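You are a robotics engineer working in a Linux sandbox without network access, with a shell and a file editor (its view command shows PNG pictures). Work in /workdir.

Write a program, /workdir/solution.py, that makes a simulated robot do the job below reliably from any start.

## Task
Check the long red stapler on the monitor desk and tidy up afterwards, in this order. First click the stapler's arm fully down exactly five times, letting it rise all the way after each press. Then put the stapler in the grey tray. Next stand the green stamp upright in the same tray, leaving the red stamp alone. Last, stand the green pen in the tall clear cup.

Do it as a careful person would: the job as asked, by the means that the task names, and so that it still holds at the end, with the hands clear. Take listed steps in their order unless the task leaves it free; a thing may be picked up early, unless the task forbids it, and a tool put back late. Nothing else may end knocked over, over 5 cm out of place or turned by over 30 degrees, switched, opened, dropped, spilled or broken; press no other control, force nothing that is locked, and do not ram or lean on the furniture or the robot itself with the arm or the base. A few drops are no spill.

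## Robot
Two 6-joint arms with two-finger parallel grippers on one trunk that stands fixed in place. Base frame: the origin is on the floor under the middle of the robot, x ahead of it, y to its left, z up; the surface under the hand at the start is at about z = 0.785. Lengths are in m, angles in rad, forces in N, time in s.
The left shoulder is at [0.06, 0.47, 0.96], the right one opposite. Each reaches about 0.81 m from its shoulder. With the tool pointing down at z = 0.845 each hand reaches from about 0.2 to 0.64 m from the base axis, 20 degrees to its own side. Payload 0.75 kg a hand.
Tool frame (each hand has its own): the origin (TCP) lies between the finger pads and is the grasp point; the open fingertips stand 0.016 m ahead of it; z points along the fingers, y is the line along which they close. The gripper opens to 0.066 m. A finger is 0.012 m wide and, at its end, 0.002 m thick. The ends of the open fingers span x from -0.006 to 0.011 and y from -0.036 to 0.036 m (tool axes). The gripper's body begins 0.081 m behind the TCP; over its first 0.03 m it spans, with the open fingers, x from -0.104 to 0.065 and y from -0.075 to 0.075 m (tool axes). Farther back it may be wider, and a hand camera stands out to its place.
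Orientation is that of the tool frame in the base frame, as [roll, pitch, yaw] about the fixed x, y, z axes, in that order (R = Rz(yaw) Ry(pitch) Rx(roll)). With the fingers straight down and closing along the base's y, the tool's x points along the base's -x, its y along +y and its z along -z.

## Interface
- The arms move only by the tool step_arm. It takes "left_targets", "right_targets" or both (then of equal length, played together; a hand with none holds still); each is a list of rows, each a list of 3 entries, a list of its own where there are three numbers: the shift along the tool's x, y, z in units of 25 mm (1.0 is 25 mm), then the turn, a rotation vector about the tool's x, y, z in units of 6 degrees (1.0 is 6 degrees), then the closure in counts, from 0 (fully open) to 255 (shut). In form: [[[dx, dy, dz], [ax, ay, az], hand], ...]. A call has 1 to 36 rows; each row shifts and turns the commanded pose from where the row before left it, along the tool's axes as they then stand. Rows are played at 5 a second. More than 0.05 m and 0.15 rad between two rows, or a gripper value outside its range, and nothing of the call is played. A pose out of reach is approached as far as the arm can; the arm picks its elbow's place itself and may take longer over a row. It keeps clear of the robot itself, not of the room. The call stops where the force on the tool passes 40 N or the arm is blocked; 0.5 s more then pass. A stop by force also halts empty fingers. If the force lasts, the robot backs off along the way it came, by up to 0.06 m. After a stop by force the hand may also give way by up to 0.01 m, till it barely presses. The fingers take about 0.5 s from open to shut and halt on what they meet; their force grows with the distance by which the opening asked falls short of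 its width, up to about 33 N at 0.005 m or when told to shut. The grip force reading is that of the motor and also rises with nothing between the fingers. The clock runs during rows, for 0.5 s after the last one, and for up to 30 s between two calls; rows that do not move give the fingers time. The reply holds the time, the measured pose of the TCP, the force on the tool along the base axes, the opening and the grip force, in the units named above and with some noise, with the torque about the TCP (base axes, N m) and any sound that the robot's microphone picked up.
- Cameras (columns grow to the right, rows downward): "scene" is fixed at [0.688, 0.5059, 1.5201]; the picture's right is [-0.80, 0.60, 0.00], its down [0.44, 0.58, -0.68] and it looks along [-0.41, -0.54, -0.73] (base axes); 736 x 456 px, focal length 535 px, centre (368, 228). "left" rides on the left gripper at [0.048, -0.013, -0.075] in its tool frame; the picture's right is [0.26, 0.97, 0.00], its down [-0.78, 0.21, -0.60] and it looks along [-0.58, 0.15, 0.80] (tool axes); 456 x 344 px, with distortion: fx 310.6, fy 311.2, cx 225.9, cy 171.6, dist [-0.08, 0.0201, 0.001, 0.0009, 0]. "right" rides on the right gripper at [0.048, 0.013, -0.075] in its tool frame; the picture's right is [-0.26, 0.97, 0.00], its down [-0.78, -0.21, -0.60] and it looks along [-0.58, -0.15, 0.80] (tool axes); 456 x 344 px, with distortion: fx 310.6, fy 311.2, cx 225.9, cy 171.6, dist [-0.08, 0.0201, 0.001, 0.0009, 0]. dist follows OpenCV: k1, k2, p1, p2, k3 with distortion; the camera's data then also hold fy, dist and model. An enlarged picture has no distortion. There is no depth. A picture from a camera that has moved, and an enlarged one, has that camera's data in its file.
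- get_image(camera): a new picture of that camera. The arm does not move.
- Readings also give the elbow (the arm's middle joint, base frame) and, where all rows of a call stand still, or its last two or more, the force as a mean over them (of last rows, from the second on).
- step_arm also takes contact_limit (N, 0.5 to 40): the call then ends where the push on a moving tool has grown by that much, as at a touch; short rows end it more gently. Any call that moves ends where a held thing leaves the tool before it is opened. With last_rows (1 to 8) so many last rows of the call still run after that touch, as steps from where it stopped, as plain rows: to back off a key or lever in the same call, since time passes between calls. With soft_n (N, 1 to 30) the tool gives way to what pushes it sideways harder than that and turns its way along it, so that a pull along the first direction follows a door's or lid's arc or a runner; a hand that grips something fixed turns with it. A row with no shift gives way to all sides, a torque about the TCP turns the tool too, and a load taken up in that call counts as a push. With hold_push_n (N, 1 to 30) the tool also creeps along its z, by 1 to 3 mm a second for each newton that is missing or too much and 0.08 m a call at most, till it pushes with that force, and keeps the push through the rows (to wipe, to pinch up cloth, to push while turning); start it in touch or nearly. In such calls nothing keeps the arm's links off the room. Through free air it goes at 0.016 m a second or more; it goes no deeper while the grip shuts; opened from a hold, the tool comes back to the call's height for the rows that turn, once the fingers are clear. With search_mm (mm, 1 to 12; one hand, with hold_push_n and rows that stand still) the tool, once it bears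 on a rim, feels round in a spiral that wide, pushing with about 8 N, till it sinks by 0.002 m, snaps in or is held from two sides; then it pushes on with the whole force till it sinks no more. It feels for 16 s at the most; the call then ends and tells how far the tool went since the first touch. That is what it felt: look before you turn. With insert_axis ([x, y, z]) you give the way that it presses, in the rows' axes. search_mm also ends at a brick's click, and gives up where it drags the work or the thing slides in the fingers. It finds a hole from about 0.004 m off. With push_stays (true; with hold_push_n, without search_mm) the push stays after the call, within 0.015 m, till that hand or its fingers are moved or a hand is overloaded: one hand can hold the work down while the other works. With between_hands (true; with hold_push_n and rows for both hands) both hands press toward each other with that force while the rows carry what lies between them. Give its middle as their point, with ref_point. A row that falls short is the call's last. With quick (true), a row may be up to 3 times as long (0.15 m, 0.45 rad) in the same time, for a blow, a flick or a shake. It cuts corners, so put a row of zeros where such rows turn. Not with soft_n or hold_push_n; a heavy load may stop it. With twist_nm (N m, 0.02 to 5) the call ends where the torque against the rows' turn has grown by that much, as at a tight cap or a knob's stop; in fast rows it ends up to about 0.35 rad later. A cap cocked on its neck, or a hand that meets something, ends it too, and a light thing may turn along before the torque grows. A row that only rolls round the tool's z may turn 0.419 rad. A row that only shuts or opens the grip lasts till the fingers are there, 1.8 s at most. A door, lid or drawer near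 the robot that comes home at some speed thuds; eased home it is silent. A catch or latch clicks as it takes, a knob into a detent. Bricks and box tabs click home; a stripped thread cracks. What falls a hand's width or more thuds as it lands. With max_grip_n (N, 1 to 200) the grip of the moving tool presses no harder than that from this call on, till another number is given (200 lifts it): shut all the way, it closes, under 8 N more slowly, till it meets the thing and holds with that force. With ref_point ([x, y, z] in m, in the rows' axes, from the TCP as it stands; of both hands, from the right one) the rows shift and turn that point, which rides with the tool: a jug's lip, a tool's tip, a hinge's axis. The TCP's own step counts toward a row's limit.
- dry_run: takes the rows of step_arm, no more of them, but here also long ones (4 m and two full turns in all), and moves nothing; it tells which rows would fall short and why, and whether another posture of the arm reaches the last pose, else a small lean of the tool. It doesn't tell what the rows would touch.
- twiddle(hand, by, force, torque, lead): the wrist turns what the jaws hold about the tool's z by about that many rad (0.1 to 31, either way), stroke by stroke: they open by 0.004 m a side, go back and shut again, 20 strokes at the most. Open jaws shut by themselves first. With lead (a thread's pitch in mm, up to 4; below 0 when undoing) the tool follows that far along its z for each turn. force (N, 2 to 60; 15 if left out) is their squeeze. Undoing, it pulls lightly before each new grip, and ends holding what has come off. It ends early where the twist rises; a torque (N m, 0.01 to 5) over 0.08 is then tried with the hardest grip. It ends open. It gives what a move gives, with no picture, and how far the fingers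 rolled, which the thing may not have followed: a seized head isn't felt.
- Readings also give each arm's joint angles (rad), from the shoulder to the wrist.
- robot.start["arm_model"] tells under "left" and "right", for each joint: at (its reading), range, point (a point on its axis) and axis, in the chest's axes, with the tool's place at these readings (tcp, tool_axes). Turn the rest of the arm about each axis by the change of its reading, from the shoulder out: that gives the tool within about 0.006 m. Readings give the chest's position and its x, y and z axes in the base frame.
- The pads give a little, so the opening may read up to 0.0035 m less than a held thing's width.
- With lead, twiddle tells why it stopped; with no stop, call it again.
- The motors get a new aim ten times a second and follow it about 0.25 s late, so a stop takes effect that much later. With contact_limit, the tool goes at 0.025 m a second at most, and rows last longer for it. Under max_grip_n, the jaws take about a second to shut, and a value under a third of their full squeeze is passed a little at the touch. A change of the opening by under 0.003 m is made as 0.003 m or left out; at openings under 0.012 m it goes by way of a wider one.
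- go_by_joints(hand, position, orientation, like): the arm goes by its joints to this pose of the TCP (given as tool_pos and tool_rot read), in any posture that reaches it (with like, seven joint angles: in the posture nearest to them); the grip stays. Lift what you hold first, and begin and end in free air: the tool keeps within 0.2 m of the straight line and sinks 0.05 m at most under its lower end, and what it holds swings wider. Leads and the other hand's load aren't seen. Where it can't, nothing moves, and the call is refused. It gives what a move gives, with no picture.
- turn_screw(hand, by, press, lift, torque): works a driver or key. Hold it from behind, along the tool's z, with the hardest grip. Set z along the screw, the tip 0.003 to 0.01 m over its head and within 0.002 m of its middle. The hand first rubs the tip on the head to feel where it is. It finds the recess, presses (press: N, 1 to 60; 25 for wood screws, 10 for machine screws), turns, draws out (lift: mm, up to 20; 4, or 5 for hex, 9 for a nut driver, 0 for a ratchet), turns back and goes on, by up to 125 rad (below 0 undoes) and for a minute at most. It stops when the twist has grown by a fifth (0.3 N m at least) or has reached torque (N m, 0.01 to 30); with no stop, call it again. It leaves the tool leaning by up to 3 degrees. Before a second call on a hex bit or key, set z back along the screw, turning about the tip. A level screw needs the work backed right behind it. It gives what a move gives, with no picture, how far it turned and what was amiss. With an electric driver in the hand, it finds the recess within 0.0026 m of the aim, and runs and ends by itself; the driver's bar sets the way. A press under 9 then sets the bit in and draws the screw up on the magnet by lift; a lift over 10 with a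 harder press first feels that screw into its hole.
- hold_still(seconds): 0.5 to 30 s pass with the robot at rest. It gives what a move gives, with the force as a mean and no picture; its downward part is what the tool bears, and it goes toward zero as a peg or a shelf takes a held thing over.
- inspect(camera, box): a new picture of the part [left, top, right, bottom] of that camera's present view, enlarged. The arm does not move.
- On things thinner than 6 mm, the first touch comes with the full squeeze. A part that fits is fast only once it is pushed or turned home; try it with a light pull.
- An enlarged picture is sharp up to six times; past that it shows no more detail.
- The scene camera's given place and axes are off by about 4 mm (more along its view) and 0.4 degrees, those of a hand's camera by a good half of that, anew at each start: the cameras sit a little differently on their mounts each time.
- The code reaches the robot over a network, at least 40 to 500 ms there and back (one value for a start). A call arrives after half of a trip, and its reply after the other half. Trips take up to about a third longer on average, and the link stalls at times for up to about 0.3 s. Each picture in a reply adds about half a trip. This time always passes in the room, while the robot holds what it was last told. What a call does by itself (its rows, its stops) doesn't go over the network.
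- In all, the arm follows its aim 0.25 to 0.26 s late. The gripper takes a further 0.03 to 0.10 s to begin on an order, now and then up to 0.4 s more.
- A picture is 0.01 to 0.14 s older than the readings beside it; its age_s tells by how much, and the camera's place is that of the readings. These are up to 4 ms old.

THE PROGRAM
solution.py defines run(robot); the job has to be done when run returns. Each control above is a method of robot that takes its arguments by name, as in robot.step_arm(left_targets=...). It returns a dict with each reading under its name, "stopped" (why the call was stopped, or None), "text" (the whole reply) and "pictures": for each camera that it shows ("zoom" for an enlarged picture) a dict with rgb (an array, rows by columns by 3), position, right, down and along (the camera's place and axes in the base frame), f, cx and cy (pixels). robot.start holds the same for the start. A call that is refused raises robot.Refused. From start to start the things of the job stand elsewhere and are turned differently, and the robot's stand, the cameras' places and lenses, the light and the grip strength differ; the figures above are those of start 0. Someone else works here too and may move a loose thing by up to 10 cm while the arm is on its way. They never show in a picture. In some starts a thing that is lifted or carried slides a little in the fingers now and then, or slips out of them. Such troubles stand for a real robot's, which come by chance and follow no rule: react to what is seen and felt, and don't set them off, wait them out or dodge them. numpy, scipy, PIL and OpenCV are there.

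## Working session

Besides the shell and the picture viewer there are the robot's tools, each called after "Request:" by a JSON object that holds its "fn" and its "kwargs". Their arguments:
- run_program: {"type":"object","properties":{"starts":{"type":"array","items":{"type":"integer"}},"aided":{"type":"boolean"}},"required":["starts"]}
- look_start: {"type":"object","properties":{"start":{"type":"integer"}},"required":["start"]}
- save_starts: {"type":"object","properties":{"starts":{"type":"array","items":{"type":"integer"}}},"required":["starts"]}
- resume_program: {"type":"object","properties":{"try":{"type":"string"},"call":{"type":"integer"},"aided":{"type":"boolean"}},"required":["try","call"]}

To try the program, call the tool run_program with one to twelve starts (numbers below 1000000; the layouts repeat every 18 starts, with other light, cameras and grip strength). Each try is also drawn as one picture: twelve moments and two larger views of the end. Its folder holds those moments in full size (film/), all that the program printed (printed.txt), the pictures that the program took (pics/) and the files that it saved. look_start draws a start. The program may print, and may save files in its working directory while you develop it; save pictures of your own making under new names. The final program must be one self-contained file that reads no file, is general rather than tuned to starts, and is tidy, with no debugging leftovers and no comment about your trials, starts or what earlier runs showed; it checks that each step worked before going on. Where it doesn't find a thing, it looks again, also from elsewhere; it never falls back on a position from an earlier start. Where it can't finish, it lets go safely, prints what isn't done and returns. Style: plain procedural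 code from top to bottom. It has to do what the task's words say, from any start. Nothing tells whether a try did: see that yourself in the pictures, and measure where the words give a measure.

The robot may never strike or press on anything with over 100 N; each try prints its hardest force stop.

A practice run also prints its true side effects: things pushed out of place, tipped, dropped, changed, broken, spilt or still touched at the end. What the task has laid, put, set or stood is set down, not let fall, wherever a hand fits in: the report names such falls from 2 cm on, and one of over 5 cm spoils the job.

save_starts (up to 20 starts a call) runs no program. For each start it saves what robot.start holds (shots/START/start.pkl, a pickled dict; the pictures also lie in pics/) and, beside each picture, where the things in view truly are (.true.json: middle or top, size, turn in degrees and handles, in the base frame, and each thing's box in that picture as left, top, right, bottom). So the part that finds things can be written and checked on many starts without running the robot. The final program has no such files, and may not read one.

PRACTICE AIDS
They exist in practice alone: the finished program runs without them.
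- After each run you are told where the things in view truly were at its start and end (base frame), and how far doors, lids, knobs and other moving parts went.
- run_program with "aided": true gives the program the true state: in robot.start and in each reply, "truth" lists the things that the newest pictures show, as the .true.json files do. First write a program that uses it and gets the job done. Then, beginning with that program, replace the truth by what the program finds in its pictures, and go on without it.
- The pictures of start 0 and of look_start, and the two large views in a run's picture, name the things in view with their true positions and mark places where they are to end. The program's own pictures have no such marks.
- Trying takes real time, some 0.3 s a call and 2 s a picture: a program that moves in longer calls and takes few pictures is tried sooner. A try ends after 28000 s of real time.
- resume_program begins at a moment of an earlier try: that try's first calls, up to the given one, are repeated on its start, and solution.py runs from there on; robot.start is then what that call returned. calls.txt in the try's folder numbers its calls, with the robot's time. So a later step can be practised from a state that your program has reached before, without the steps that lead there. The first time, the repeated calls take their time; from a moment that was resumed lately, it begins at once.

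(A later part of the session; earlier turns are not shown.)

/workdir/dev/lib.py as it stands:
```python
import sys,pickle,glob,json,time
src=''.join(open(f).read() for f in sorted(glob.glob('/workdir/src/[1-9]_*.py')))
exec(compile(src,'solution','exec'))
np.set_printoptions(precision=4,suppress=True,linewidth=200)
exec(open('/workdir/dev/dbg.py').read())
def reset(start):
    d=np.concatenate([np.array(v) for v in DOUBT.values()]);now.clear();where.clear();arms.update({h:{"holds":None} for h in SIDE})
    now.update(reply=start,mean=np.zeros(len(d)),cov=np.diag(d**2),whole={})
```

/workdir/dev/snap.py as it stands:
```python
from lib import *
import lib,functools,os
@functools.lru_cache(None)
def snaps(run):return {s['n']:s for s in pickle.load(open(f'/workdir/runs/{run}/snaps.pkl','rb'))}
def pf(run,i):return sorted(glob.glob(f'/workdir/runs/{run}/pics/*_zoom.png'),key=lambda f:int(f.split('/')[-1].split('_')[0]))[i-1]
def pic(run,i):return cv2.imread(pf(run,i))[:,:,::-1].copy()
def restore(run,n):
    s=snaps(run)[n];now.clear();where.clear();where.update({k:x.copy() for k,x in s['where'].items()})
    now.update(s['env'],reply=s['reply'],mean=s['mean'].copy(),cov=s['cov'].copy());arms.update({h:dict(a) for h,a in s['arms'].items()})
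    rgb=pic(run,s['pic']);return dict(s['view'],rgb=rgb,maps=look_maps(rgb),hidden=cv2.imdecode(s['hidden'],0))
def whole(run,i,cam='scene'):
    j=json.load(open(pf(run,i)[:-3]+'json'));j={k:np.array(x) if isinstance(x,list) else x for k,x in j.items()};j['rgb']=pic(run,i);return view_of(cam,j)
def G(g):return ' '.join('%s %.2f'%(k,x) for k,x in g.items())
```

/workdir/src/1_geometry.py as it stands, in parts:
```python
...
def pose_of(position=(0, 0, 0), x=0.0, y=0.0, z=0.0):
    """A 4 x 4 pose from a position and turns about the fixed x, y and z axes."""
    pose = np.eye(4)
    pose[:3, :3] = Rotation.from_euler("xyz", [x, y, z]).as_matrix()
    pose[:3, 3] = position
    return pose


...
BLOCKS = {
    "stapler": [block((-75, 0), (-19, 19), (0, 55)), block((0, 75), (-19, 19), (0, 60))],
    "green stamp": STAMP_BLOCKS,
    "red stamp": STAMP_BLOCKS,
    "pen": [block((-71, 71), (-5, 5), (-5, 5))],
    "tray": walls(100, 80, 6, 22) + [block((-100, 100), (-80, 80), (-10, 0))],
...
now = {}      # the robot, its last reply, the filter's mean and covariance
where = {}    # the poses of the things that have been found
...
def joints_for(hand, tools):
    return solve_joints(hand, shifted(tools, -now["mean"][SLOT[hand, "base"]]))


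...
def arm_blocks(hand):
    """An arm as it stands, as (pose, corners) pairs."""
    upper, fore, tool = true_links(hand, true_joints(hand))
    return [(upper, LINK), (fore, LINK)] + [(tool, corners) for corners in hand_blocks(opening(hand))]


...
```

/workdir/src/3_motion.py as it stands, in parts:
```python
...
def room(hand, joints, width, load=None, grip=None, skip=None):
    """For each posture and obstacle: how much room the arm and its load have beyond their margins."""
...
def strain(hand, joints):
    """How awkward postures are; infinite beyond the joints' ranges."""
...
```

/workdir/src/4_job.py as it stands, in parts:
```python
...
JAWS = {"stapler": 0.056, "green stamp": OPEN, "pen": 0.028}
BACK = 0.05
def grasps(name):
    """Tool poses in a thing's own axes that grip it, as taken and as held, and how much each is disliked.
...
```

View /workdir/dev/s.png

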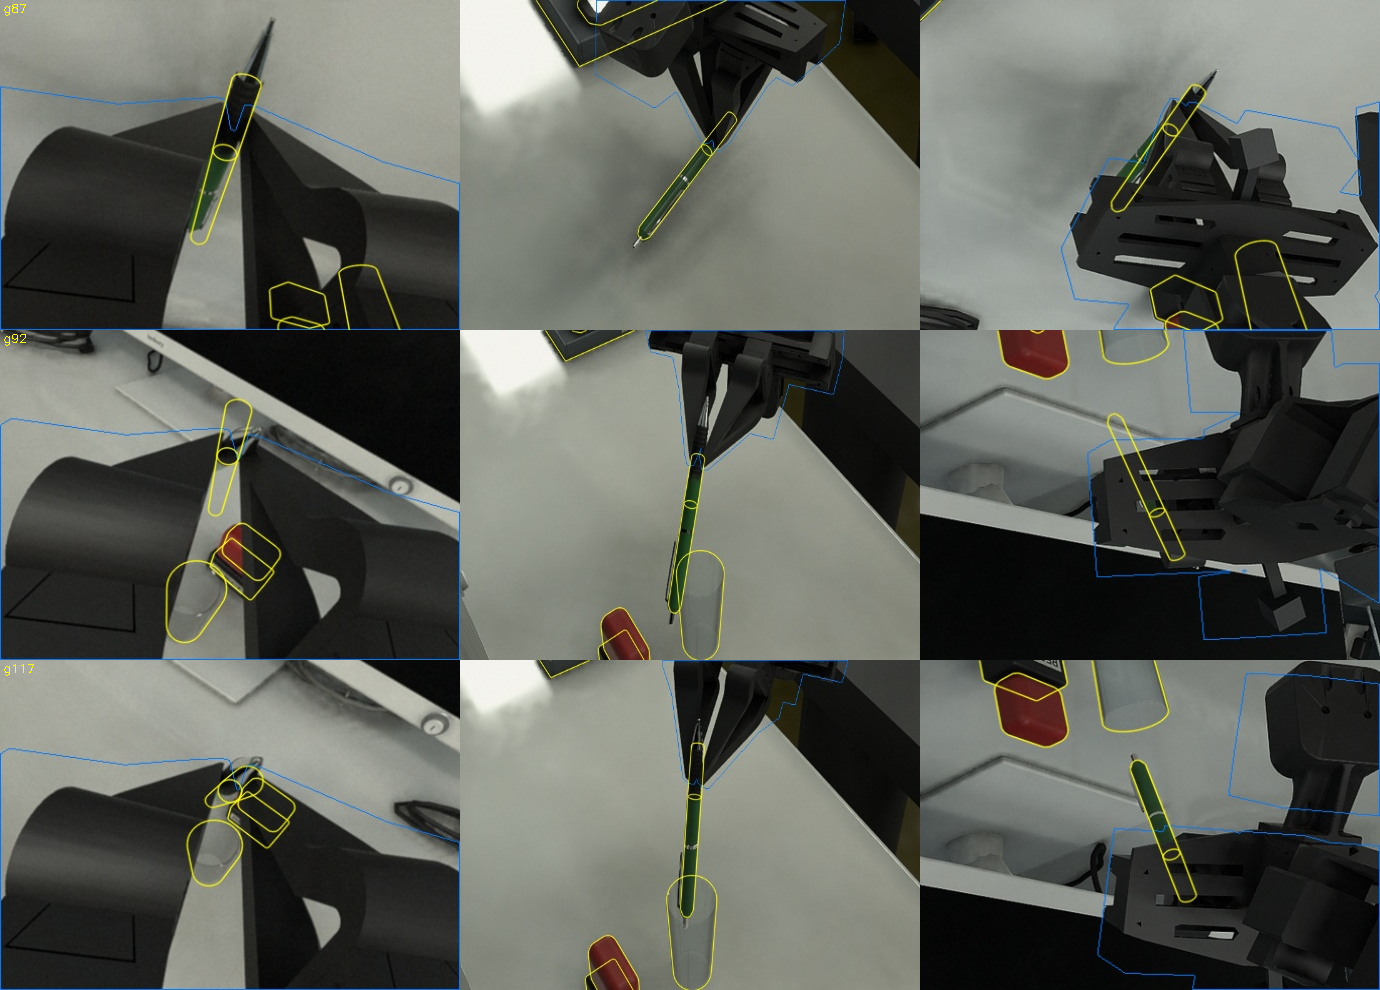

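```bash
cd /workdir && cat > dev/t50.py <<'E'
import re,glob,sys
import numpy as np
from scipy.spatial.transform import Rotation as R
for d in sorted(glob.glob('runs/01[3-9]_start*')+glob.glob('runs/02*_start*')):
    if len(sys.argv)>1 and not any(a in d for a in sys.argv[1:]):continue
    try:ls=open(d+'/log.txt').read().split('\n')
    except: continue
    out=[];see=[]
    for l in ls:
        if '== set_down' in l:out.append('| '+l.split('set_down ')[1][-5:])
        if ' see ' in l:see.append(l)
        if 'TCP in thing' in l:
            v=[np.array(x.split(),float) for x in re.findall(r'\[([^\]]*)\]',l)]
            n='pen' if 'pen' in l else 'gre' if 'green' in l else 'sta'
            cams=set(s.split()[4][0] for s in see[-3:] if n+'+' in s)
            out.append('%.0f/%.0f%s'%(np.linalg.norm(v[0]),np.linalg.norm(v[1]),''.join(sorted(cams))))
    print(d[5:].replace('_start',' '),' '.join(out))
E
python3 dev/t50.py
cat > dev/t51.py <<'E'
from snap import *
v=restore('015_start64',151);now.update(whim=0,dice=np.random.default_rng(0))
name='pen';tools,held,costs=grasps(name);taken=where[name]@tools
print(where['pen'],[c.min(0) for c in now['furniture']])
sweeps=np.stack([taken@pose_of([0,0,-b]) for b in(BACK,BACK/2,0)],1)
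J=joints_for('left',sweeps);obs=[n for n in where for c in BLOCKS[n]]+['arm']*len(arm_blocks('right'))+['f%d'%i for i in range(6)]+['self']
for i in range(len(tools)):
    g=room('left',J[i],JAWS[name]).min(0);print(i,'%.0f'%(tools[i][0,3]*1e3),'%.1f'%strain('left',J[i]).max(),[(obs[k],round(g[k]*1e3)) for k in np.where(g<0)[0]])
E
python3 dev/t51.py
```

```text
013 30 | apler 1/1lrs 1/1lrs 1/0lrs | apler 0/0lrs 1/1lrs 1/1lrs | stamp 1/2lrs | stamp 1/1lrs 1/0lrs 0/0lrs | stamp 3/1lrs 1/1rs 0/1rs | pen 1/1rs 2/1r 1/1r
013 31 | apler 1/1lrs 1/0lrs 1/0lrs | apler 0/1lr 2/1lrs 0/0ls | stamp 4/1rs 1/1rs 1/0r | pen 3/1rs 2/1rs 1/0rs
013 32 | apler 1/0lrs 0/1lrs 1/0lrs | stamp 4/1lrs 1/0lrs 1/0lrs | stamp 1/1lrs 1/1lr 1/0lr | pen 0/1s 2/1rs 0/0rs
013 33 | apler 1/1ls 1/1s 0/0s | stamp 1/0lrs 0/1lr 1/0lr | pen 2/1r 2/2rs 0/0rs
013 34 | apler 1/0lrs | apler 0/0lrs | apler 1/0ls | apler 0/0lrs | apler 1/1lrs | apler 2/1lrs | apler 1/0lrs 3/2l 1/1l | stamp 2/0ls 1/2lrs 1/1lrs | pen 4/1rs 6/4r 7/7r
013 35 | apler 1/3lrs 1/2lrs 2/0lrs | stamp 1/0rs | stamp 1/0rs 0/0rs 1/0rs | stamp 1/0lr 1/0lrs 1/0lrs | pen 2/0rs 2/1rs 1/1rs
013 36 | apler 2/1lrs 2/1s 1/1s | stamp 8/1l | stamp 0/1 0/1s 1/1 | stamp 1/0lrs 2/1rs 0/0rs | pen 3/1ls 2/1lrs 1/0lrs
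013 37 | apler 0/1lrs 2/1lrs 1/0lrs | apler 1/0lrs 1/0lrs 1/0lrs | stamp 3/1ls 2/1lrs 3/1r | stamp 3/2lrs 2/2lrs 1/1lrs | pen 2/3s 1/2rs 1/0rs
013 38 | apler 1/1lrs 20/31 2/2lrs | stamp 2/1lrs 1/1rs 0/0rs | pen 1/2r 2/3rs 0/0rs
013 39 | apler 2/1lrs 0/1lr 1/0lr | stamp 2/0lr 1/1lrs 0/0rs | pen 2/2r 4/2rs 1/0rs
013 40 | apler 1/1lrs 3/2lrs 1/1lrs | stamp 1/1lr 4/4lrs 1/1lrs | pen 4/1rs 4/2rs 1/0rs
013 41 | apler 1/1lrs 1/1ls 1/1lrs | stamp 1/1lr 1/1lrs 0/0lrs | pen 2/2r 3/2rs 2/0rs
014 42 | apler 3/1ls 2/1ls 1/0ls | stamp 3/3r 2/1rs 0/0rs | pen 1/2s 3/2rs 1/1rs
014 43 | apler 1/1lrs 0/0 | apler 0/0 0/0 8/6 | stamp 1/1l 1/1lr 0/0lr | stamp 1/0lrs 6/2lrs 0/0lrs | pen 1/1rs | pen 2/1rs 2/2 | pen 3/0 2/1 | pen 3/0 | pen 5/1 | pen 2/1 | pen 1/0 | pen 0/0 | pen 0/1 | pen 0/0 1/0 | pen 3/0 | pen 2/0 1/0 | pen 2/0 | pen 2/0 | pen 1/0 | pen 0/0 | pen 0/0 0/0 | pen 3/0 | pen 2/0 | pen 1/0
014 44 | apler 2/2lr 2/1lrs 0/0lrs | stamp 4/2lrs | stamp 1/1lrs 1/1lrs 1/0rs | stamp 2/1lrs 1/0rs 0/0r | pen 0/0rs 1/1rs 0/0rs
014 45 | apler 0/0ls 2/1s 0/0s | stamp 3/1lrs 2/0rs 1/0rs | pen 1/0rs 2/1rs 0/0rs
014 46 | apler 1/1lrs 1/0lrs 1/1lrs | stamp 2/0lrs 1/0lrs 0/0lrs | stamp 0/0lrs 1/0lrs 0/0lrs | pen 4/1ls | pen 1/0ls | pen 1/2s | pen 0/1s | pen 1/0s | pen 1/1s | pen 1/0s | pen 0/0s | pen 0/0s 4/5ls 1/0ls | pen 3/3s 4/1rs 0/0rs
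014 47 | apler 1/1lrs 1/1lrs 0/0lrs | stamp 1/1lr 1/0lr 0/0lr | pen 0/0 2/1rs 0/0rs
014 48 | apler 1/1lrs 0/0lrs 1/0lrs | apler 2/1lr 0/1lrs 1/0lrs | stamp 5/2lr | stamp 1/0lr 3/1ls 1/1lrs | stamp 2/1lrs 0/0rs 0/1rs | pen 4/1rs 1/1rs 1/1rs
014 49 | apler 1/1lrs 2/0lrs 1/1lrs | apler 2/1ls 1/1ls 1/1ls | stamp 2/0rs 1/0r 0/0r | pen 2/1rs 2/2rs 0/0rs
014 50 | apler 1/0lrs 1/1lrs 0/0lrs | stamp 3/0rs 2/0rs 2/0rs | stamp 0/0lrs 1/0lr 0/0lr | pen 2/2 2/2rs 0/0rs
014 51 | apler 0/0lr 2/1rs 0/0rs | stamp 1/1lr 1/1lrs 1/1lrs | pen 2/1rs 2/0lrs 1/0lrs
014 52 | apler 1/2lrs 0/0lrs 0/0lrs | apler 1/1lrs 2/1lrs 1/1lrs | stamp 4/1lrs 2/1rs 2/0r | stamp 2/0lrs 1/0lrs 1/0lrs | pen 2/1r 2/1rs 1/0rs
014 53 | apler 2/1lrs 1/1lrs 1/0lrs | apler 1/1lrs 4/4lrs 3/4lrs | stamp 4/1lr 7/4lrs 0/0lrs | stamp 22/1lrs 3/0lr 0/0lr | pen 2/1rs 3/2rs 0/1rs
015 54 | apler 1/1lrs 1/1lrs 1/0lrs | stamp 1/2l 1/1rs 1/0rs | stamp 1/0lrs 1/0rs 0/0rs | pen 3/1lrs 1/1r 1/1r
015 55 | apler 2/1lrs 6/9lrs 0/0lrs | apler 2/0lrs 1/0lrs 1/1lrs | stamp 4/1ls 1/1lrs 1/0lr | stamp 2/0lrs 1/1lrs 1/1lrs | pen 4/3s 3/4rs 0/1rs
015 56 | apler 2/2ls 1/1s 1/0s | stamp 1/1lr 1/1rs 0/0rs | pen 2/1rs 1/1rs 1/0rs
015 57 | apler 0/1lrs 1/1lrs 0/0lrs | stamp 3/1lr 21/1lrs 1/0lrs | pen 2/1r 2/1rs 1/0rs
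015 58 | apler 2/1lrs | apler 0/1lrs 1/1lr 1/1lr | stamp 1/0lr 5/5lrs 0/0lrs | pen 3/2rs 3/2rs 1/0rs
015 59 | apler 1/1lrs 3/2lr 1/1lr | stamp 2/1l 2/2lr 0/0lr | pen 3/1r | pen 1/1r 2/1rs 2/0rs
015 60 | apler 2/1lrs 3/2lrs 1/1lrs | stamp 2/2r 1/1r 0/1r | pen 3/3s 2/4s 1/0rs
015 61 | apler 2/1ls 8/1lr 1/1lr | stamp 1/0l | stamp 0/0l 3/3ls 1/0ls | stamp 1/0lrs 1/1lrs 1/0lrs | pen 1/0r 1/1rs 0/0rs
015 62 | apler 2/2lrs 1/0lr 0/0lr | stamp 5/1lrs 2/1rs 0/0rs | pen 3/3r 2/2rs 2/0rs
015 63 | apler 1/0lrs 1/0rs 1/1rs | stamp 1/1lrs 0/0lrs 1/0lrs | stamp 2/0lrs 1/1rs 1/0rs | pen 1/1rs 3/1rs 2/1rs
015 64 | apler 1/1lrs 0/0lrs 0/1lrs | stamp 3/1lrs 2/3lrs 2/2lrs | stamp 1/1lrs 1/1lrs 0/0lrs | pen 5/4s 28/19s 13/25s
015 65 | apler 2/1lrs 2/2lrs 0/0lrs | stamp 2/1lrs 1/0lr 1/0lr | pen 1/0s 1/2rs 0/1rs
[[ 0.5249 -0.8512  0.0001  0.5255]
 [ 0.8512  0.5249  0.0001  0.3338]
 [-0.0002  0.      1.      0.7898]
 [ 0.      0.      0.      1.    ]] [array([ 0.1, -1.2,  0.6]), array([-0.25, -0.62,  0.75]), array([0.6142, 0.0599, 0.89  ]), array([ 0.7142, -1.2   ,  0.7   ]), array([ 0.3542, -1.2   ,  0.7   ]), array([ 0.4542, -1.2   ,  0.89  ])]
0 -30 0.4 [('f0', -1), ('f2', -44)]
1 -22 0.4 [('f0', -1), ('f2', -48)]
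2 42 1.0 [('f0', -1), ('f2', -81)]
3 50 1.2 [('f0', -1), ('f2', -86)]
4 -50 0.1 [('red stamp', -7), ('red stamp', -18), ('cup', -9), ('cup', -9), ('cup', -11), ('cup', -12), ('f0', -1)]
5 -42 0.1 [('red stamp', -8), ('red stamp', -17), ('cup', -13), ('cup', -12), ('cup', -11), ('cup', -11), ('f0', -1)]
6 22 0.2 [('red stamp', -13), ('cup', -13), ('cup', -12), ('cup', -13), ('cup', -13), ('f0', -1)]
7 30 0.2 [('red stamp', -3), ('red stamp', -12), ('cup', -12), ('cup', -13), ('cup', -11), ('cup', -13), ('f0', -1)]
8 -32 0.2 [('red stamp', -1), ('f2', -27)]
9 -24 0.3 [('f2', -31)]
10 40 0.5 [('f2', -61)]
11 48 0.6 [('f2', -65)]
12 -48 0.2 [('red stamp', -6), ('red stamp', -17), ('cup', -9), ('cup', -13), ('cup', -13), ('cup', -12)]
13 -40 0.2 [('red stamp', -7), ('red stamp', -19), ('cup', -12), ('cup', -12), ('cup', -12), ('cup', -13)]
14 24 0.2 [('red stamp', -9), ('cup', -12), ('cup', -13), ('cup', -11), ('cup', -12)]
15 32 0.2 [('red stamp', -8), ('cup', -12), ('cup', -13), ('cup', -13), ('cup', -13)]
16 -34 0.2 [('red stamp', -8), ('f2', -14)]
17 -26 0.2 [('red stamp', -4), ('f2', -18)]
18 38 0.3 [('f2', -52)]
19 46 0.3 [('f2', -56)]
20 -46 0.2 [('red stamp', -6), ('red stamp', -19), ('cup', -13), ('cup', -13), ('cup', -9), ('cup', -13)]
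21 -38 0.2 [('red stamp', -7), ('red stamp', -17), ('cup', -9), ('cup', -8), ('cup', -7), ('cup', -9)]
22 26 0.2 [('red stamp', -5), ('cup', -12), ('cup', -8), ('cup', -11), ('cup', -8), ('f2', -3)]
23 34 0.2 [('red stamp', -9), ('cup', -13), ('cup', -1), ('cup', -12), ('cup', -3), ('f2', -7)]
24 -35 0.2 [('red stamp', -2), ('red stamp', -14)]
25 -27 0.2 [('red stamp', -10), ('f2', -4)]
26 37 0.2 [('f2', -37)]
27 45 0.2 [('f2', -42)]
28 -45 0.2 [('red stamp', -5), ('red stamp', -17), ('cup', -7), ('cup', -8), ('cup', -7), ('cup', -11)]
29 -37 0.2 [('red stamp', -4), ('red stamp', -18), ('cup', -8), ('cup', -13), ('cup', -10), ('cup', -11)]
30 27 0.2 [('cup', -11), ('cup', -11), ('f2', -11)]
31 35 0.2 [('cup', -5), ('cup', -6), ('f2', -15)]
32 -37 0.2 [('red stamp', -5), ('red stamp', -16), ('cup', -6), ('cup', -6), ('cup', -1)]
33 -29 0.2 [('red stamp', -1), ('red stamp', -16), ('cup', -7), ('cup', -7)]
34 35 0.2 [('f2', -22)]
35 43 0.2 [('f2', -26)]
36 -43 0.2 [('red stamp', -6), ('red stamp', -16), ('cup', -1), ('cup', -1), ('cup', 0)]
37 -35 0.2 [('red stamp', -2), ('red stamp', -17), ('cup', 0), ('cup', -1)]
38 29 0.3 [('f2', -21)]
39 37 0.3 [('f2', -25)]
40 -38 0.2 [('red stamp', -6), ('red stamp', -18), ('cup', -8), ('cup', -11), ('cup', -10), ('cup', -10)]
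41 -30 0.2 [('red stamp', -4), ('red stamp', -20), ('cup', -13), ('cup', -4), ('cup', -12), ('cup', -6)]
42 34 0.2 [('f2', -12)]
43 42 0.2 [('f2', -16)]
44 -42 0.3 [('red stamp', -4), ('red stamp', -17)]
45 -34 0.3 [('red stamp', -11), ('f2', -2)]
46 30 0.4 [('f2', -36)]
47 38 0.4 [('f2', -40)]
48 -40 0.3 [('red stamp', -5), ('red stamp', -19), ('cup', -11), ('cup', -9), ('cup', -11), ('cup', -11)]
49 -32 0.3 [('red stamp', -7), ('red stamp', -17), ('cup', -12), ('cup', -13), ('cup', -11), ('cup', -12)]
50 32 0.2 [('red stamp', -10), ('f2', -5)]
51 40 0.2 [('red stamp', -5), ('f2', -8)]
52 -40 0.3 [('red stamp', -1), ('red stamp', -9), ('f2', -13)]
53 -32 0.4 [('red stamp', -7), ('f2', -17)]
54 32 0.5 [('f2', -51)]
55 40 0.5 [('f2', -55)]
56 -42 0.3 [('red stamp', -7), ('red stamp', -17), ('cup', -9), ('cup', -12), ('cup', -13), ('cup', -13)]
57 -34 0.3 [('red stamp', -8), ('red stamp', -20), ('cup', -13), ('cup', -12), ('cup', -12), ('cup', -13)]
58 30 0.3 [('red stamp', -9), ('cup', -5), ('cup', -7)]
59 38 0.3 [('red stamp', -10), ('cup', -2), ('cup', -2)]
60 -38 0.4 [('red stamp', -4), ('f2', -26)]
61 -30 0.4 [('f2', -30)]
62 34 0.7 [('f2', -58)]
63 42 0.8 [('f2', -62)]
64 -45 0.4 [('red stamp', -6), ('red stamp', -20), ('cup', -9), ('cup', -13), ('cup', -10), ('cup', -12)]
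65 -37 0.4 [('red stamp', -9), ('red stamp', -18), ('cup', -11), ('cup', -13), ('cup', -13), ('cup', -13)]
66 27 0.3 [('red stamp', -4), ('red stamp', -11), ('cup', -13), ('cup', -7), ('cup', -13), ('cup', -7)]
67 35 0.3 [('red stamp', -7), ('red stamp', -11), ('cup', -12), ('cup', -5), ('cup', -13), ('cup', -5)]
68 -35 0.6 [('f2', -41)]
69 -27 0.6 [('f2', -45)]
70 37 1.2 [('f2', -79)]
71 45 1.3 [('f2', -83)]
72 -47 0.4 [('red stamp', -6), ('red stamp', -16), ('cup', -11), ('cup', -12), ('cup', -10), ('cup', -10)]
73 -39 0.4 [('red stamp', -8), ('red stamp', -19), ('cup', -9), ('cup', -13), ('cup', -12), ('cup', -13)]
74 25 0.4 [('pen', -6), ('red stamp', -8), ('red stamp', -22), ('cup', -13), ('cup', -11), ('cup', -13), ('cup', -13)]
75 33 0.4 [('pen', -7), ('red stamp', -12), ('red stamp', -17), ('cup', -12), ('cup', -10), ('cup', -13), ('cup', -12)]
76 -33 0.8 [('pen', -7), ('f2', -59)]
77 -25 0.8 [('pen', -6), ('f2', -63)]
78 39 8.4 [('f2', -89)]
79 47 12.3 [('f2', -94), ('f3', -1)]
```

```bash
cd /workdir && for s in 60 61; do echo "--- $s"; awk '/== tidy stapler/{f=1} /== tidy pen/{exit} f' runs/015_start$s/log.txt | grep -v " see " | grep -E "tray|==|reach|fingers|TCP|PLAN|travel" | cut -c1-190 | head -64; done
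```

```text
--- 60
 138.3 c78 == tidy stapler
 138.3 c78 == find tray
 138.3 c79  look tray True moved [-0.1 -0.1 -0. ] [ 0. -0.  0.] at [ 350.5 -228.3  784.9] err 
 138.3 c79 == find stapler
 138.3 c81 PLAN stapler right tilt -20 turn -0 [ 0.  0. 44.] 
 138.3 c81 == pick_up stapler
 138.3 c81  travel l [ 227.9  248.6 1126.8] miss [ 1.6 -1.8 -2.3] 1.3deg q [-0.9 -0.6  2.   0.   1.3 -0. ] w65.9
 149.6 c83  travel r [437.5 -39.2 876.2] miss [ 1.6  0.7 -0.8] 0.5deg q [ 1.   0.8  1.1 -0.3  1.2 -1.9] w56.0
 157.0 c89  reach r [447.  -40.5 849.8] miss [-0.1  1.7  2.8] 0.4deg F [-6.5 -9.8 -6. ] w56.0
 163.5 c94  reach r [454.5 -41.6 829.1] miss [0.  0.  0.2] 0.3deg F [-4.1 -4.   4.3] w56.0
 167.4 c97  fingers r 0 ->34.9 29.3
 171.9 c99  reach r [456.  -41.2 853.9] miss [1.6 1.4 7. ] 1.0deg F [ 4.7  5.4 -9.7] w34.9
 171.9 c99 == set_down stapler
 171.9 c102  look stapler True moved [ 1.  -1.7 -0.5] [ 0.1  0.7 -0.1] TCP in thing [-1.2  1.  42.9] held
 175.6 c103  travel l [ 167.4  210.8 1132. ] miss [ 0.4  0.9 -0.8] 0.6deg q [-1.2 -0.6  2.   0.   1.2 -0. ] w65.9
 175.6 c103 == find tray
 175.6 c105  look tray True moved [ 0.2  0.3 -0. ] [0.  0.  0.1] at [ 350.2 -229.4  784.9] err 
 194.8 c109  travel r [ 358.4 -261.4  865.7] miss [ 0.3  0.9 -1. ] 0.3deg q [0.6 0.4 1.7 0.1 1.3 0.2] w34.9
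 194.8 c110  look tray True moved [ 0.4 -0.2  0. ] [ 0. -0.  0.] at [ 350.7 -229.6  784.9] err 
 194.8 c113  look stapler True moved [0.1 2.8 0.9] [-2.1 -0.2 -1.1] TCP in thing [-0.6  0.1 43.8] held
 199.7 c115  reach r [ 360.3 -262.6  866.6] miss [ 0.4 -0.7 -0.3] 0.2deg F [-4.1 -3.9 -5.6] w34.9
 203.5 c117  reach r [ 360.3 -262.6  841.6] miss [ 0.2  0.4 -0.1] 0.3deg F [4.8 1.7 3.3] w34.9
 203.5 c118  look tray True moved [ 0.1 -0.  -0. ] [0. 0. 0.] at [ 351.3 -229.9  784.9] err 
 203.5 c121  look stapler True moved [ 0.2  1.2 -0.3] [-0.9 -0.1 -0.4] TCP in thing [-0.5 -0.3 43.5] held
 206.8 c122  reach r [ 360.6 -263.1  841.3] miss [ 0.4 -0.5 -0.1] 0.4deg F [-13.5  -9.   -1.7] w34.9
 211.2 c125  reach r [ 360.6 -263.1  831.3] miss [-0.   0.1 -0.4] 0.4deg F [14.2  6.9  2.5] w34.9
 216.1 c128  fingers r 0.056 ->55.9 0.0
 219.4 c129  reach r [ 375.5 -255.5  878.5] miss [-1.3 -1.5 -1.2] 0.7deg F [ -1.8  -0.3 -10. ] w55.9
 223.4 c130  travel r [ 268.5 -328.5 1097.7] miss [ 2.2  5.8 -1.5] 1.3deg q [ 0.6 -0.4  1.8  0.   1.6 -0. ] w55.9
 225.4 c131 == find tray
 225.4 c134  look tray None moved [0.1 0.  0. ] [-0. -0.  0.] at [ 351.4 -230.   784.9] err 
 225.4 c134  travel l [ 167.8  211.  1132.1] miss [ 1.5  1.2 -1. ] 0.6deg q [-1.2 -0.6  2.   0.   1.2 -0. ] w65.9
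 228.6 c135  travel r [ 252.8 -311.2 1096.2] miss [ 1.  -0.4 -3.2] 0.5deg q [ 0.7 -0.4  1.8 -0.   1.7  0. ] w65.8
 228.6 c136  look tray True moved [-6.1 -1.9  0. ] [ 0.   0.  -0.3] at [ 345.3 -231.9  784.9] err 
 228.6 c136 == find stapler
 228.6 c137 == tidy green stamp
 228.6 c137 == find tray
 228.6 c138  look tray True moved [-0.1 -0.1 -0. ] [ 0. -0. -0.] at [ 344.9 -231.9  784.9] err 
 228.6 c138 == find green stamp
 228.6 c140 PLAN green stamp right tilt -50 turn 90 [ 0.  0. 52.] 
 228.6 c140 == pick_up green stamp
 235.1 c141  travel l [ 259.8  273.1 1131.9] miss [ 2.6  0.1 -2.5] 0.9deg q [-0.8 -0.6  2.  -0.   1.2 -0. ] w65.9
 242.9 c142  travel r [519.4 -20.5 869.3] miss [ 1.  -4.8  2.4] 0.7deg q [ 1.   0.9  1.1 -1.   0.9 -1.6] w65.8
 250.2 c148  reach r [540.8 -20.3 851.3] miss [0.8 0.4 1.7] 0.4deg F [ -9.2 -14.6  -0.3] w65.8
 256.9 c153  reach r [557.7 -20.2 837.2] miss [0.  0.6 0.6] 0.2deg F [11.  14.5 -1.4] w65.8
 260.5 c156  fingers r 0 ->47.0 28.6
 264.8 c158  reach r [557.7 -20.3 861.7] miss [0.8 1.6 8.2] 1.0deg F [ 6.2  6.7 -7.8] w47.0
 264.8 c158 == set_down green stamp
 264.8 c161  look green stamp True moved [ 1.5 -0.6  0.1] [ 0.7  1.4 -0.2] TCP in thing [-0.4 -0.2 50.5] held
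 268.8 c162  travel l [ 165.5  210.  1132. ] miss [-2.2 -2.   1. ] 0.7deg q [-1.2 -0.6  2.   0.   1.2 -0. ] w65.9
 268.8 c162 == find tray
 268.8 c163  look tray True moved [-0. -0. -0.] [-0.  0.  0.] at [ 344.9 -232.2  784.9] err 
 282.4 c167  travel r [ 374.5 -192.6  873.5] miss [-1.4 -1.1 -2.7] 0.5deg q [ 1.   0.7  1.3 -0.6  1.7 -0.7] w47.0
 282.4 c168  look tray True moved [-0.1 -0.1 -0. ] [ 0. -0. -0.] at [ 344.8 -232.2  784.9] err 
 282.4 c171  look green stamp True moved [ 0.8 -0.2 -1.1] [-0.3  1.1  0.3] TCP in thing [-0.6 -1.4 49.1] held
 289.0 c173  reach r [ 374.3 -193.3  872.2] miss [0.6 0.3 0.4] 0.3deg F [ 5.   9.1 -8.2] w47.0
 295.2 c177  reach r [ 374.3 -193.3  847.2] miss [-0.6 -0.8 -0.7] 0.1deg F [ 7.3 11.  -1.8] w47.0
 295.2 c178  look tray True moved [ 0.1 -0.1  0. ] [ 0.  0. -0.] at [ 344.5 -231.6  785. ] err 
 295.2 c181  look green stamp True moved [-0.1  0.3 -0. ] [-0.5 -0.1 -0.1] TCP in thing [-0.6 -1.4 49.2] held
 298.4 c182  reach r [ 374.3 -193.3  847.3] miss [-0.1 -0.1  0.3] 0.3deg F [12.  17.1 -6.2] w47.0
 304.1 c186  reach r [ 374.3 -193.3  837.3] miss [-1.1 -0.1 -2.7] 0.6deg F [-4.3 -4.5 19.3] w47.0
 308.8 c189  fingers r 0.066 ->65.9 0.0
 313.9 c191  reach r [ 364.5 -157.7  874. ] miss [ 0.6 -0.5 -0.7] 0.7deg F [ 2.3  3.1 -7.7] w65.9
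 319.1 c192  travel r [ 255.1 -297.9 1104.3] miss [ 0.3  4.5 -3.9] 1.5deg q [ 0.7 -0.4  1.9  0.   1.5 -0. ] w65.9
--- 61
 112.0 c69 == tidy stapler
 112.0 c69 == find tray
 112.0 c70  look tray True moved [ 0.1  0.1 -0. ] [ 0. -0. -0.] at [ 399.8 -189.   784.9] err 
 112.0 c70 == find stapler
 112.0 c72 == find red stamp
 112.0 c74 PLAN stapler right tilt -30 turn -0 [ 0.  0. 44.] 
 112.0 c74 == pick_up stapler
 115.7 c75  travel l [ 229.5  261.7 1113.2] miss [ 2.8 -2.8  0.6] 0.2deg q [-0.9 -0.5  1.9  0.   1.4  0. ] w65.5
 125.9 c78  travel r [377.7  61.9 872.2] miss [ 1.  -0.8  1.3] 0.3deg q [0.9 0.8 1.1 0.4 0.9 2.3] w55.9
 128.6 c81  reach r [378.   75.7 848. ] miss [-0.1 -0.4 -0.1] 0.2deg F [-12.  -18.4   2.4] w55.9
 130.8 c83  reach r [378.1  86.8 829. ] miss [ 0.3  0.1 -0.1] 0.1deg F [-13.9 -18.6   2.5] w55.9
 134.0 c86  fingers r 0 ->34.8 32.7
 138.2 c88  reach r [378.5  87.8 854.2] miss [-0.4 -0.3  2.3] 0.4deg F [ 9.9 12.6 -8.9] w34.8
 138.2 c88 == set_down stapler
 138.2 c91  look stapler True moved [ 1.3 -0.1  0.8] [-0.1  1.2 -0.1] TCP in thing [-0.5  0.6 44.3] held
 141.1 c92  travel l [ 188.3  221.1 1130.9] miss [ 0.1  1.5 -1.4] 0.7deg q [-1.1 -0.6  2.   0.   1.2 -0. ] w65.5
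 141.1 c92 == find tray
 141.1 c93  look tray True moved [ 0.2 -0.  -0. ] [ 0.  0. -0.] at [ 399.8 -188.8  784.9] err 
 155.2 c96  travel r [ 414.5 -218.9  867.1] miss [-1.7 -2.6 -0.9] 1.0deg q [0.6 0.7 1.2 0.1 1.7 0.1] w34.8
 155.2 c97  look tray True moved [-0. -0. -0.] [-0.  0.  0.] at [ 399.8 -188.8  784.8] err 
 155.2 c100  look stapler True moved [-3.7  1.4  6.5] [-0.8 -0.4 -0.8] TCP in thing [-0.2  0.2 51.8] held
 158.8 c102  reach r [ 414.6 -219.2  874.6] miss [ 0.1 -0.2  0.3] 0.3deg F [-6.9 -3.  -5.1] w34.8
 163.3 c105  reach r [ 414.6 -219.2  849.6] miss [ 0.1  0.6 -0.2] 0.4deg F [-16.8 -10.8  -0.5] w34.8
 163.3 c106  look tray True moved [ 0.  -0.1 -0. ] [-0.  0.  0.] at [ 399.6 -189.   784.9] err 
 163.3 c109  look stapler True moved [-0.1  0.7 -0.1] [-0.6 -0.  -0.5] TCP in thing [-0.3  0.2 51.8] held
 166.6 c111  reach r [ 414.4 -219.2  849.6] miss [-0.2 -0.5 -0.3] 0.4deg F [20.1 12.2 -6.2] w34.8
 171.9 c115  reach r [ 414.4 -219.2  839.6] miss [1.2 0.3 0.1] 0.2deg F [-16.6 -12.1   1.8] w34.8
 175.6 c118  fingers r 0.056 ->55.9 0.1
 179.2 c119  reach r [ 434.6 -207.2  881.9] miss [-0.7  1.1  0.6] 0.5deg F [-22.1 -13.9  -0.5] w55.9
 184.1 c120  travel r [ 274.2 -319.2 1106.1] miss [ 2.6  5.3 -7.4] 1.8deg q [ 0.6 -0.5  1.9  0.   1.5 -0. ] w55.9
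 186.2 c121 == find tray
 186.2 c122  look tray True moved [-2.  -1.2 -0. ] [ 0.   0.  -0.1] at [ 397.5 -190.   784.9] err 
 186.2 c122 == find stapler
 186.2 c123 == tidy green stamp
 186.2 c123 == find tray
 186.2 c124  look tray True moved [-0.  -0.2 -0. ] [ 0. -0. -0.] at [ 397.2 -189.9  784.9] err 
 186.2 c124 == find green stamp
 186.2 c126 == find red stamp
 191.5 c129  travel l [ 312.4  378.7 1113. ] miss [-1.2  1.   0. ] 1.3deg q [-0.3 -0.5  1.9 -0.   1.4  0. ] w65.5
 194.3 c130  travel r [ 208.  -226.2 1144.1] miss [ 1.8  0.2 -1.3] 0.5deg q [ 1.  -0.7  2.   0.   1.1 -0. ] w65.8
 194.3 c132 PLAN green stamp left tilt 50 turn 90 [ 0.  0. 52.] 
 194.3 c132 == pick_up green stamp
 197.9 c133  travel r [ 258.4 -271.3 1132.6] miss [1.5 4.  1.1] 0.3deg q [ 0.8 -0.6  2.   0.   1.2 -0. ] w65.8
 204.2 c134  travel l [521.   29.9 869.3] miss [0.1 2.9 2. ] 0.4deg q [-1.   0.8  1.1  1.   0.9 -1.5] w65.5
 208.3 c139  reach l [542.5  30.3 851.3] miss [0.2 0.7 0.4] 0.1deg F [-11.5  16.5   4.4] w65.5
 213.0 c143  reach l [559.4  30.5 837.1] miss [-0.3  0.3  0.3] 0.2deg F [-3.9  2.4  3.4] w65.5
 216.4 c146  fingers l 0 ->47.1 32.6
 220.6 c148  reach l [560.2  31.2 861.8] miss [ 1.6 -0.2  7. ] 0.9deg F [ 8.8 -9.8 -7.6] w47.1
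 220.6 c148 == set_down green stamp
 220.6 c151  look green stamp True moved [-0.2  0.7  0.5] [-0.1  0.4 -0. ] TCP in thing [-0.1 -0.1 51.8] held
 225.1 c152  travel r [ 258.7 -304.8 1102.8] miss [-0.7 -0.4  0.6] 0.4deg q [ 0.7 -0.4  1.9  0.   1.6 -0. ] w65.8
 225.1 c152 == find tray
 225.1 c153  look tray True moved [ 0.4  0.  -0. ] [ 0.  -0.  -0.1] at [ 396.5 -190.6  784.9] err 
 225.1 c153 == back_off left
 227.3 c154  reach l [558.5  29.8 877. ] miss [-0.2 -0.7  6.9] 0.4deg F [ 0.9 -0.1 -9.4] w47.1
 227.3 c154 == back_off right
 227.3 c154 == tidy green stamp
 227.3 c154 == set_down green stamp
 227.3 c157  look green stamp True moved [0.1 0.2 0.3] [-0.3 -0.2 -0.1] TCP in thing [-0.  -0.1 52. ] held
 232.0 c158  travel r [ 199.6 -235.6 1118.7] miss [ 0.1  0.1 -1.4] 0.5deg q [ 1.  -0.5  1.9 -0.   1.4 -0. ] w65.8
 237.2 c159  travel l [339.9   0.  872. ] miss [-1.5 -1.6  1.1] 0.6deg q [-1.3  0.7  1.5  1.1  1.  -1.9] w47.1
 237.2 c162  look green stamp True moved [0.2 0.1 2.9] [-0.1 -2.9  0.2] TCP in thing [-0.2  0.6 54.1] held
 241.0 c164  reach l [340.6   0.3 874.1] miss [-0.4  0.8 -0.2] 0.3deg F [ 0.6 -6.3 -8. ] w47.1
 245.7 c167  reach l [340.6   0.3 849.1] miss [0.3 0.5 0.3] 0.6deg F [ 1.3 -4.9 -9.3] w47.1
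```

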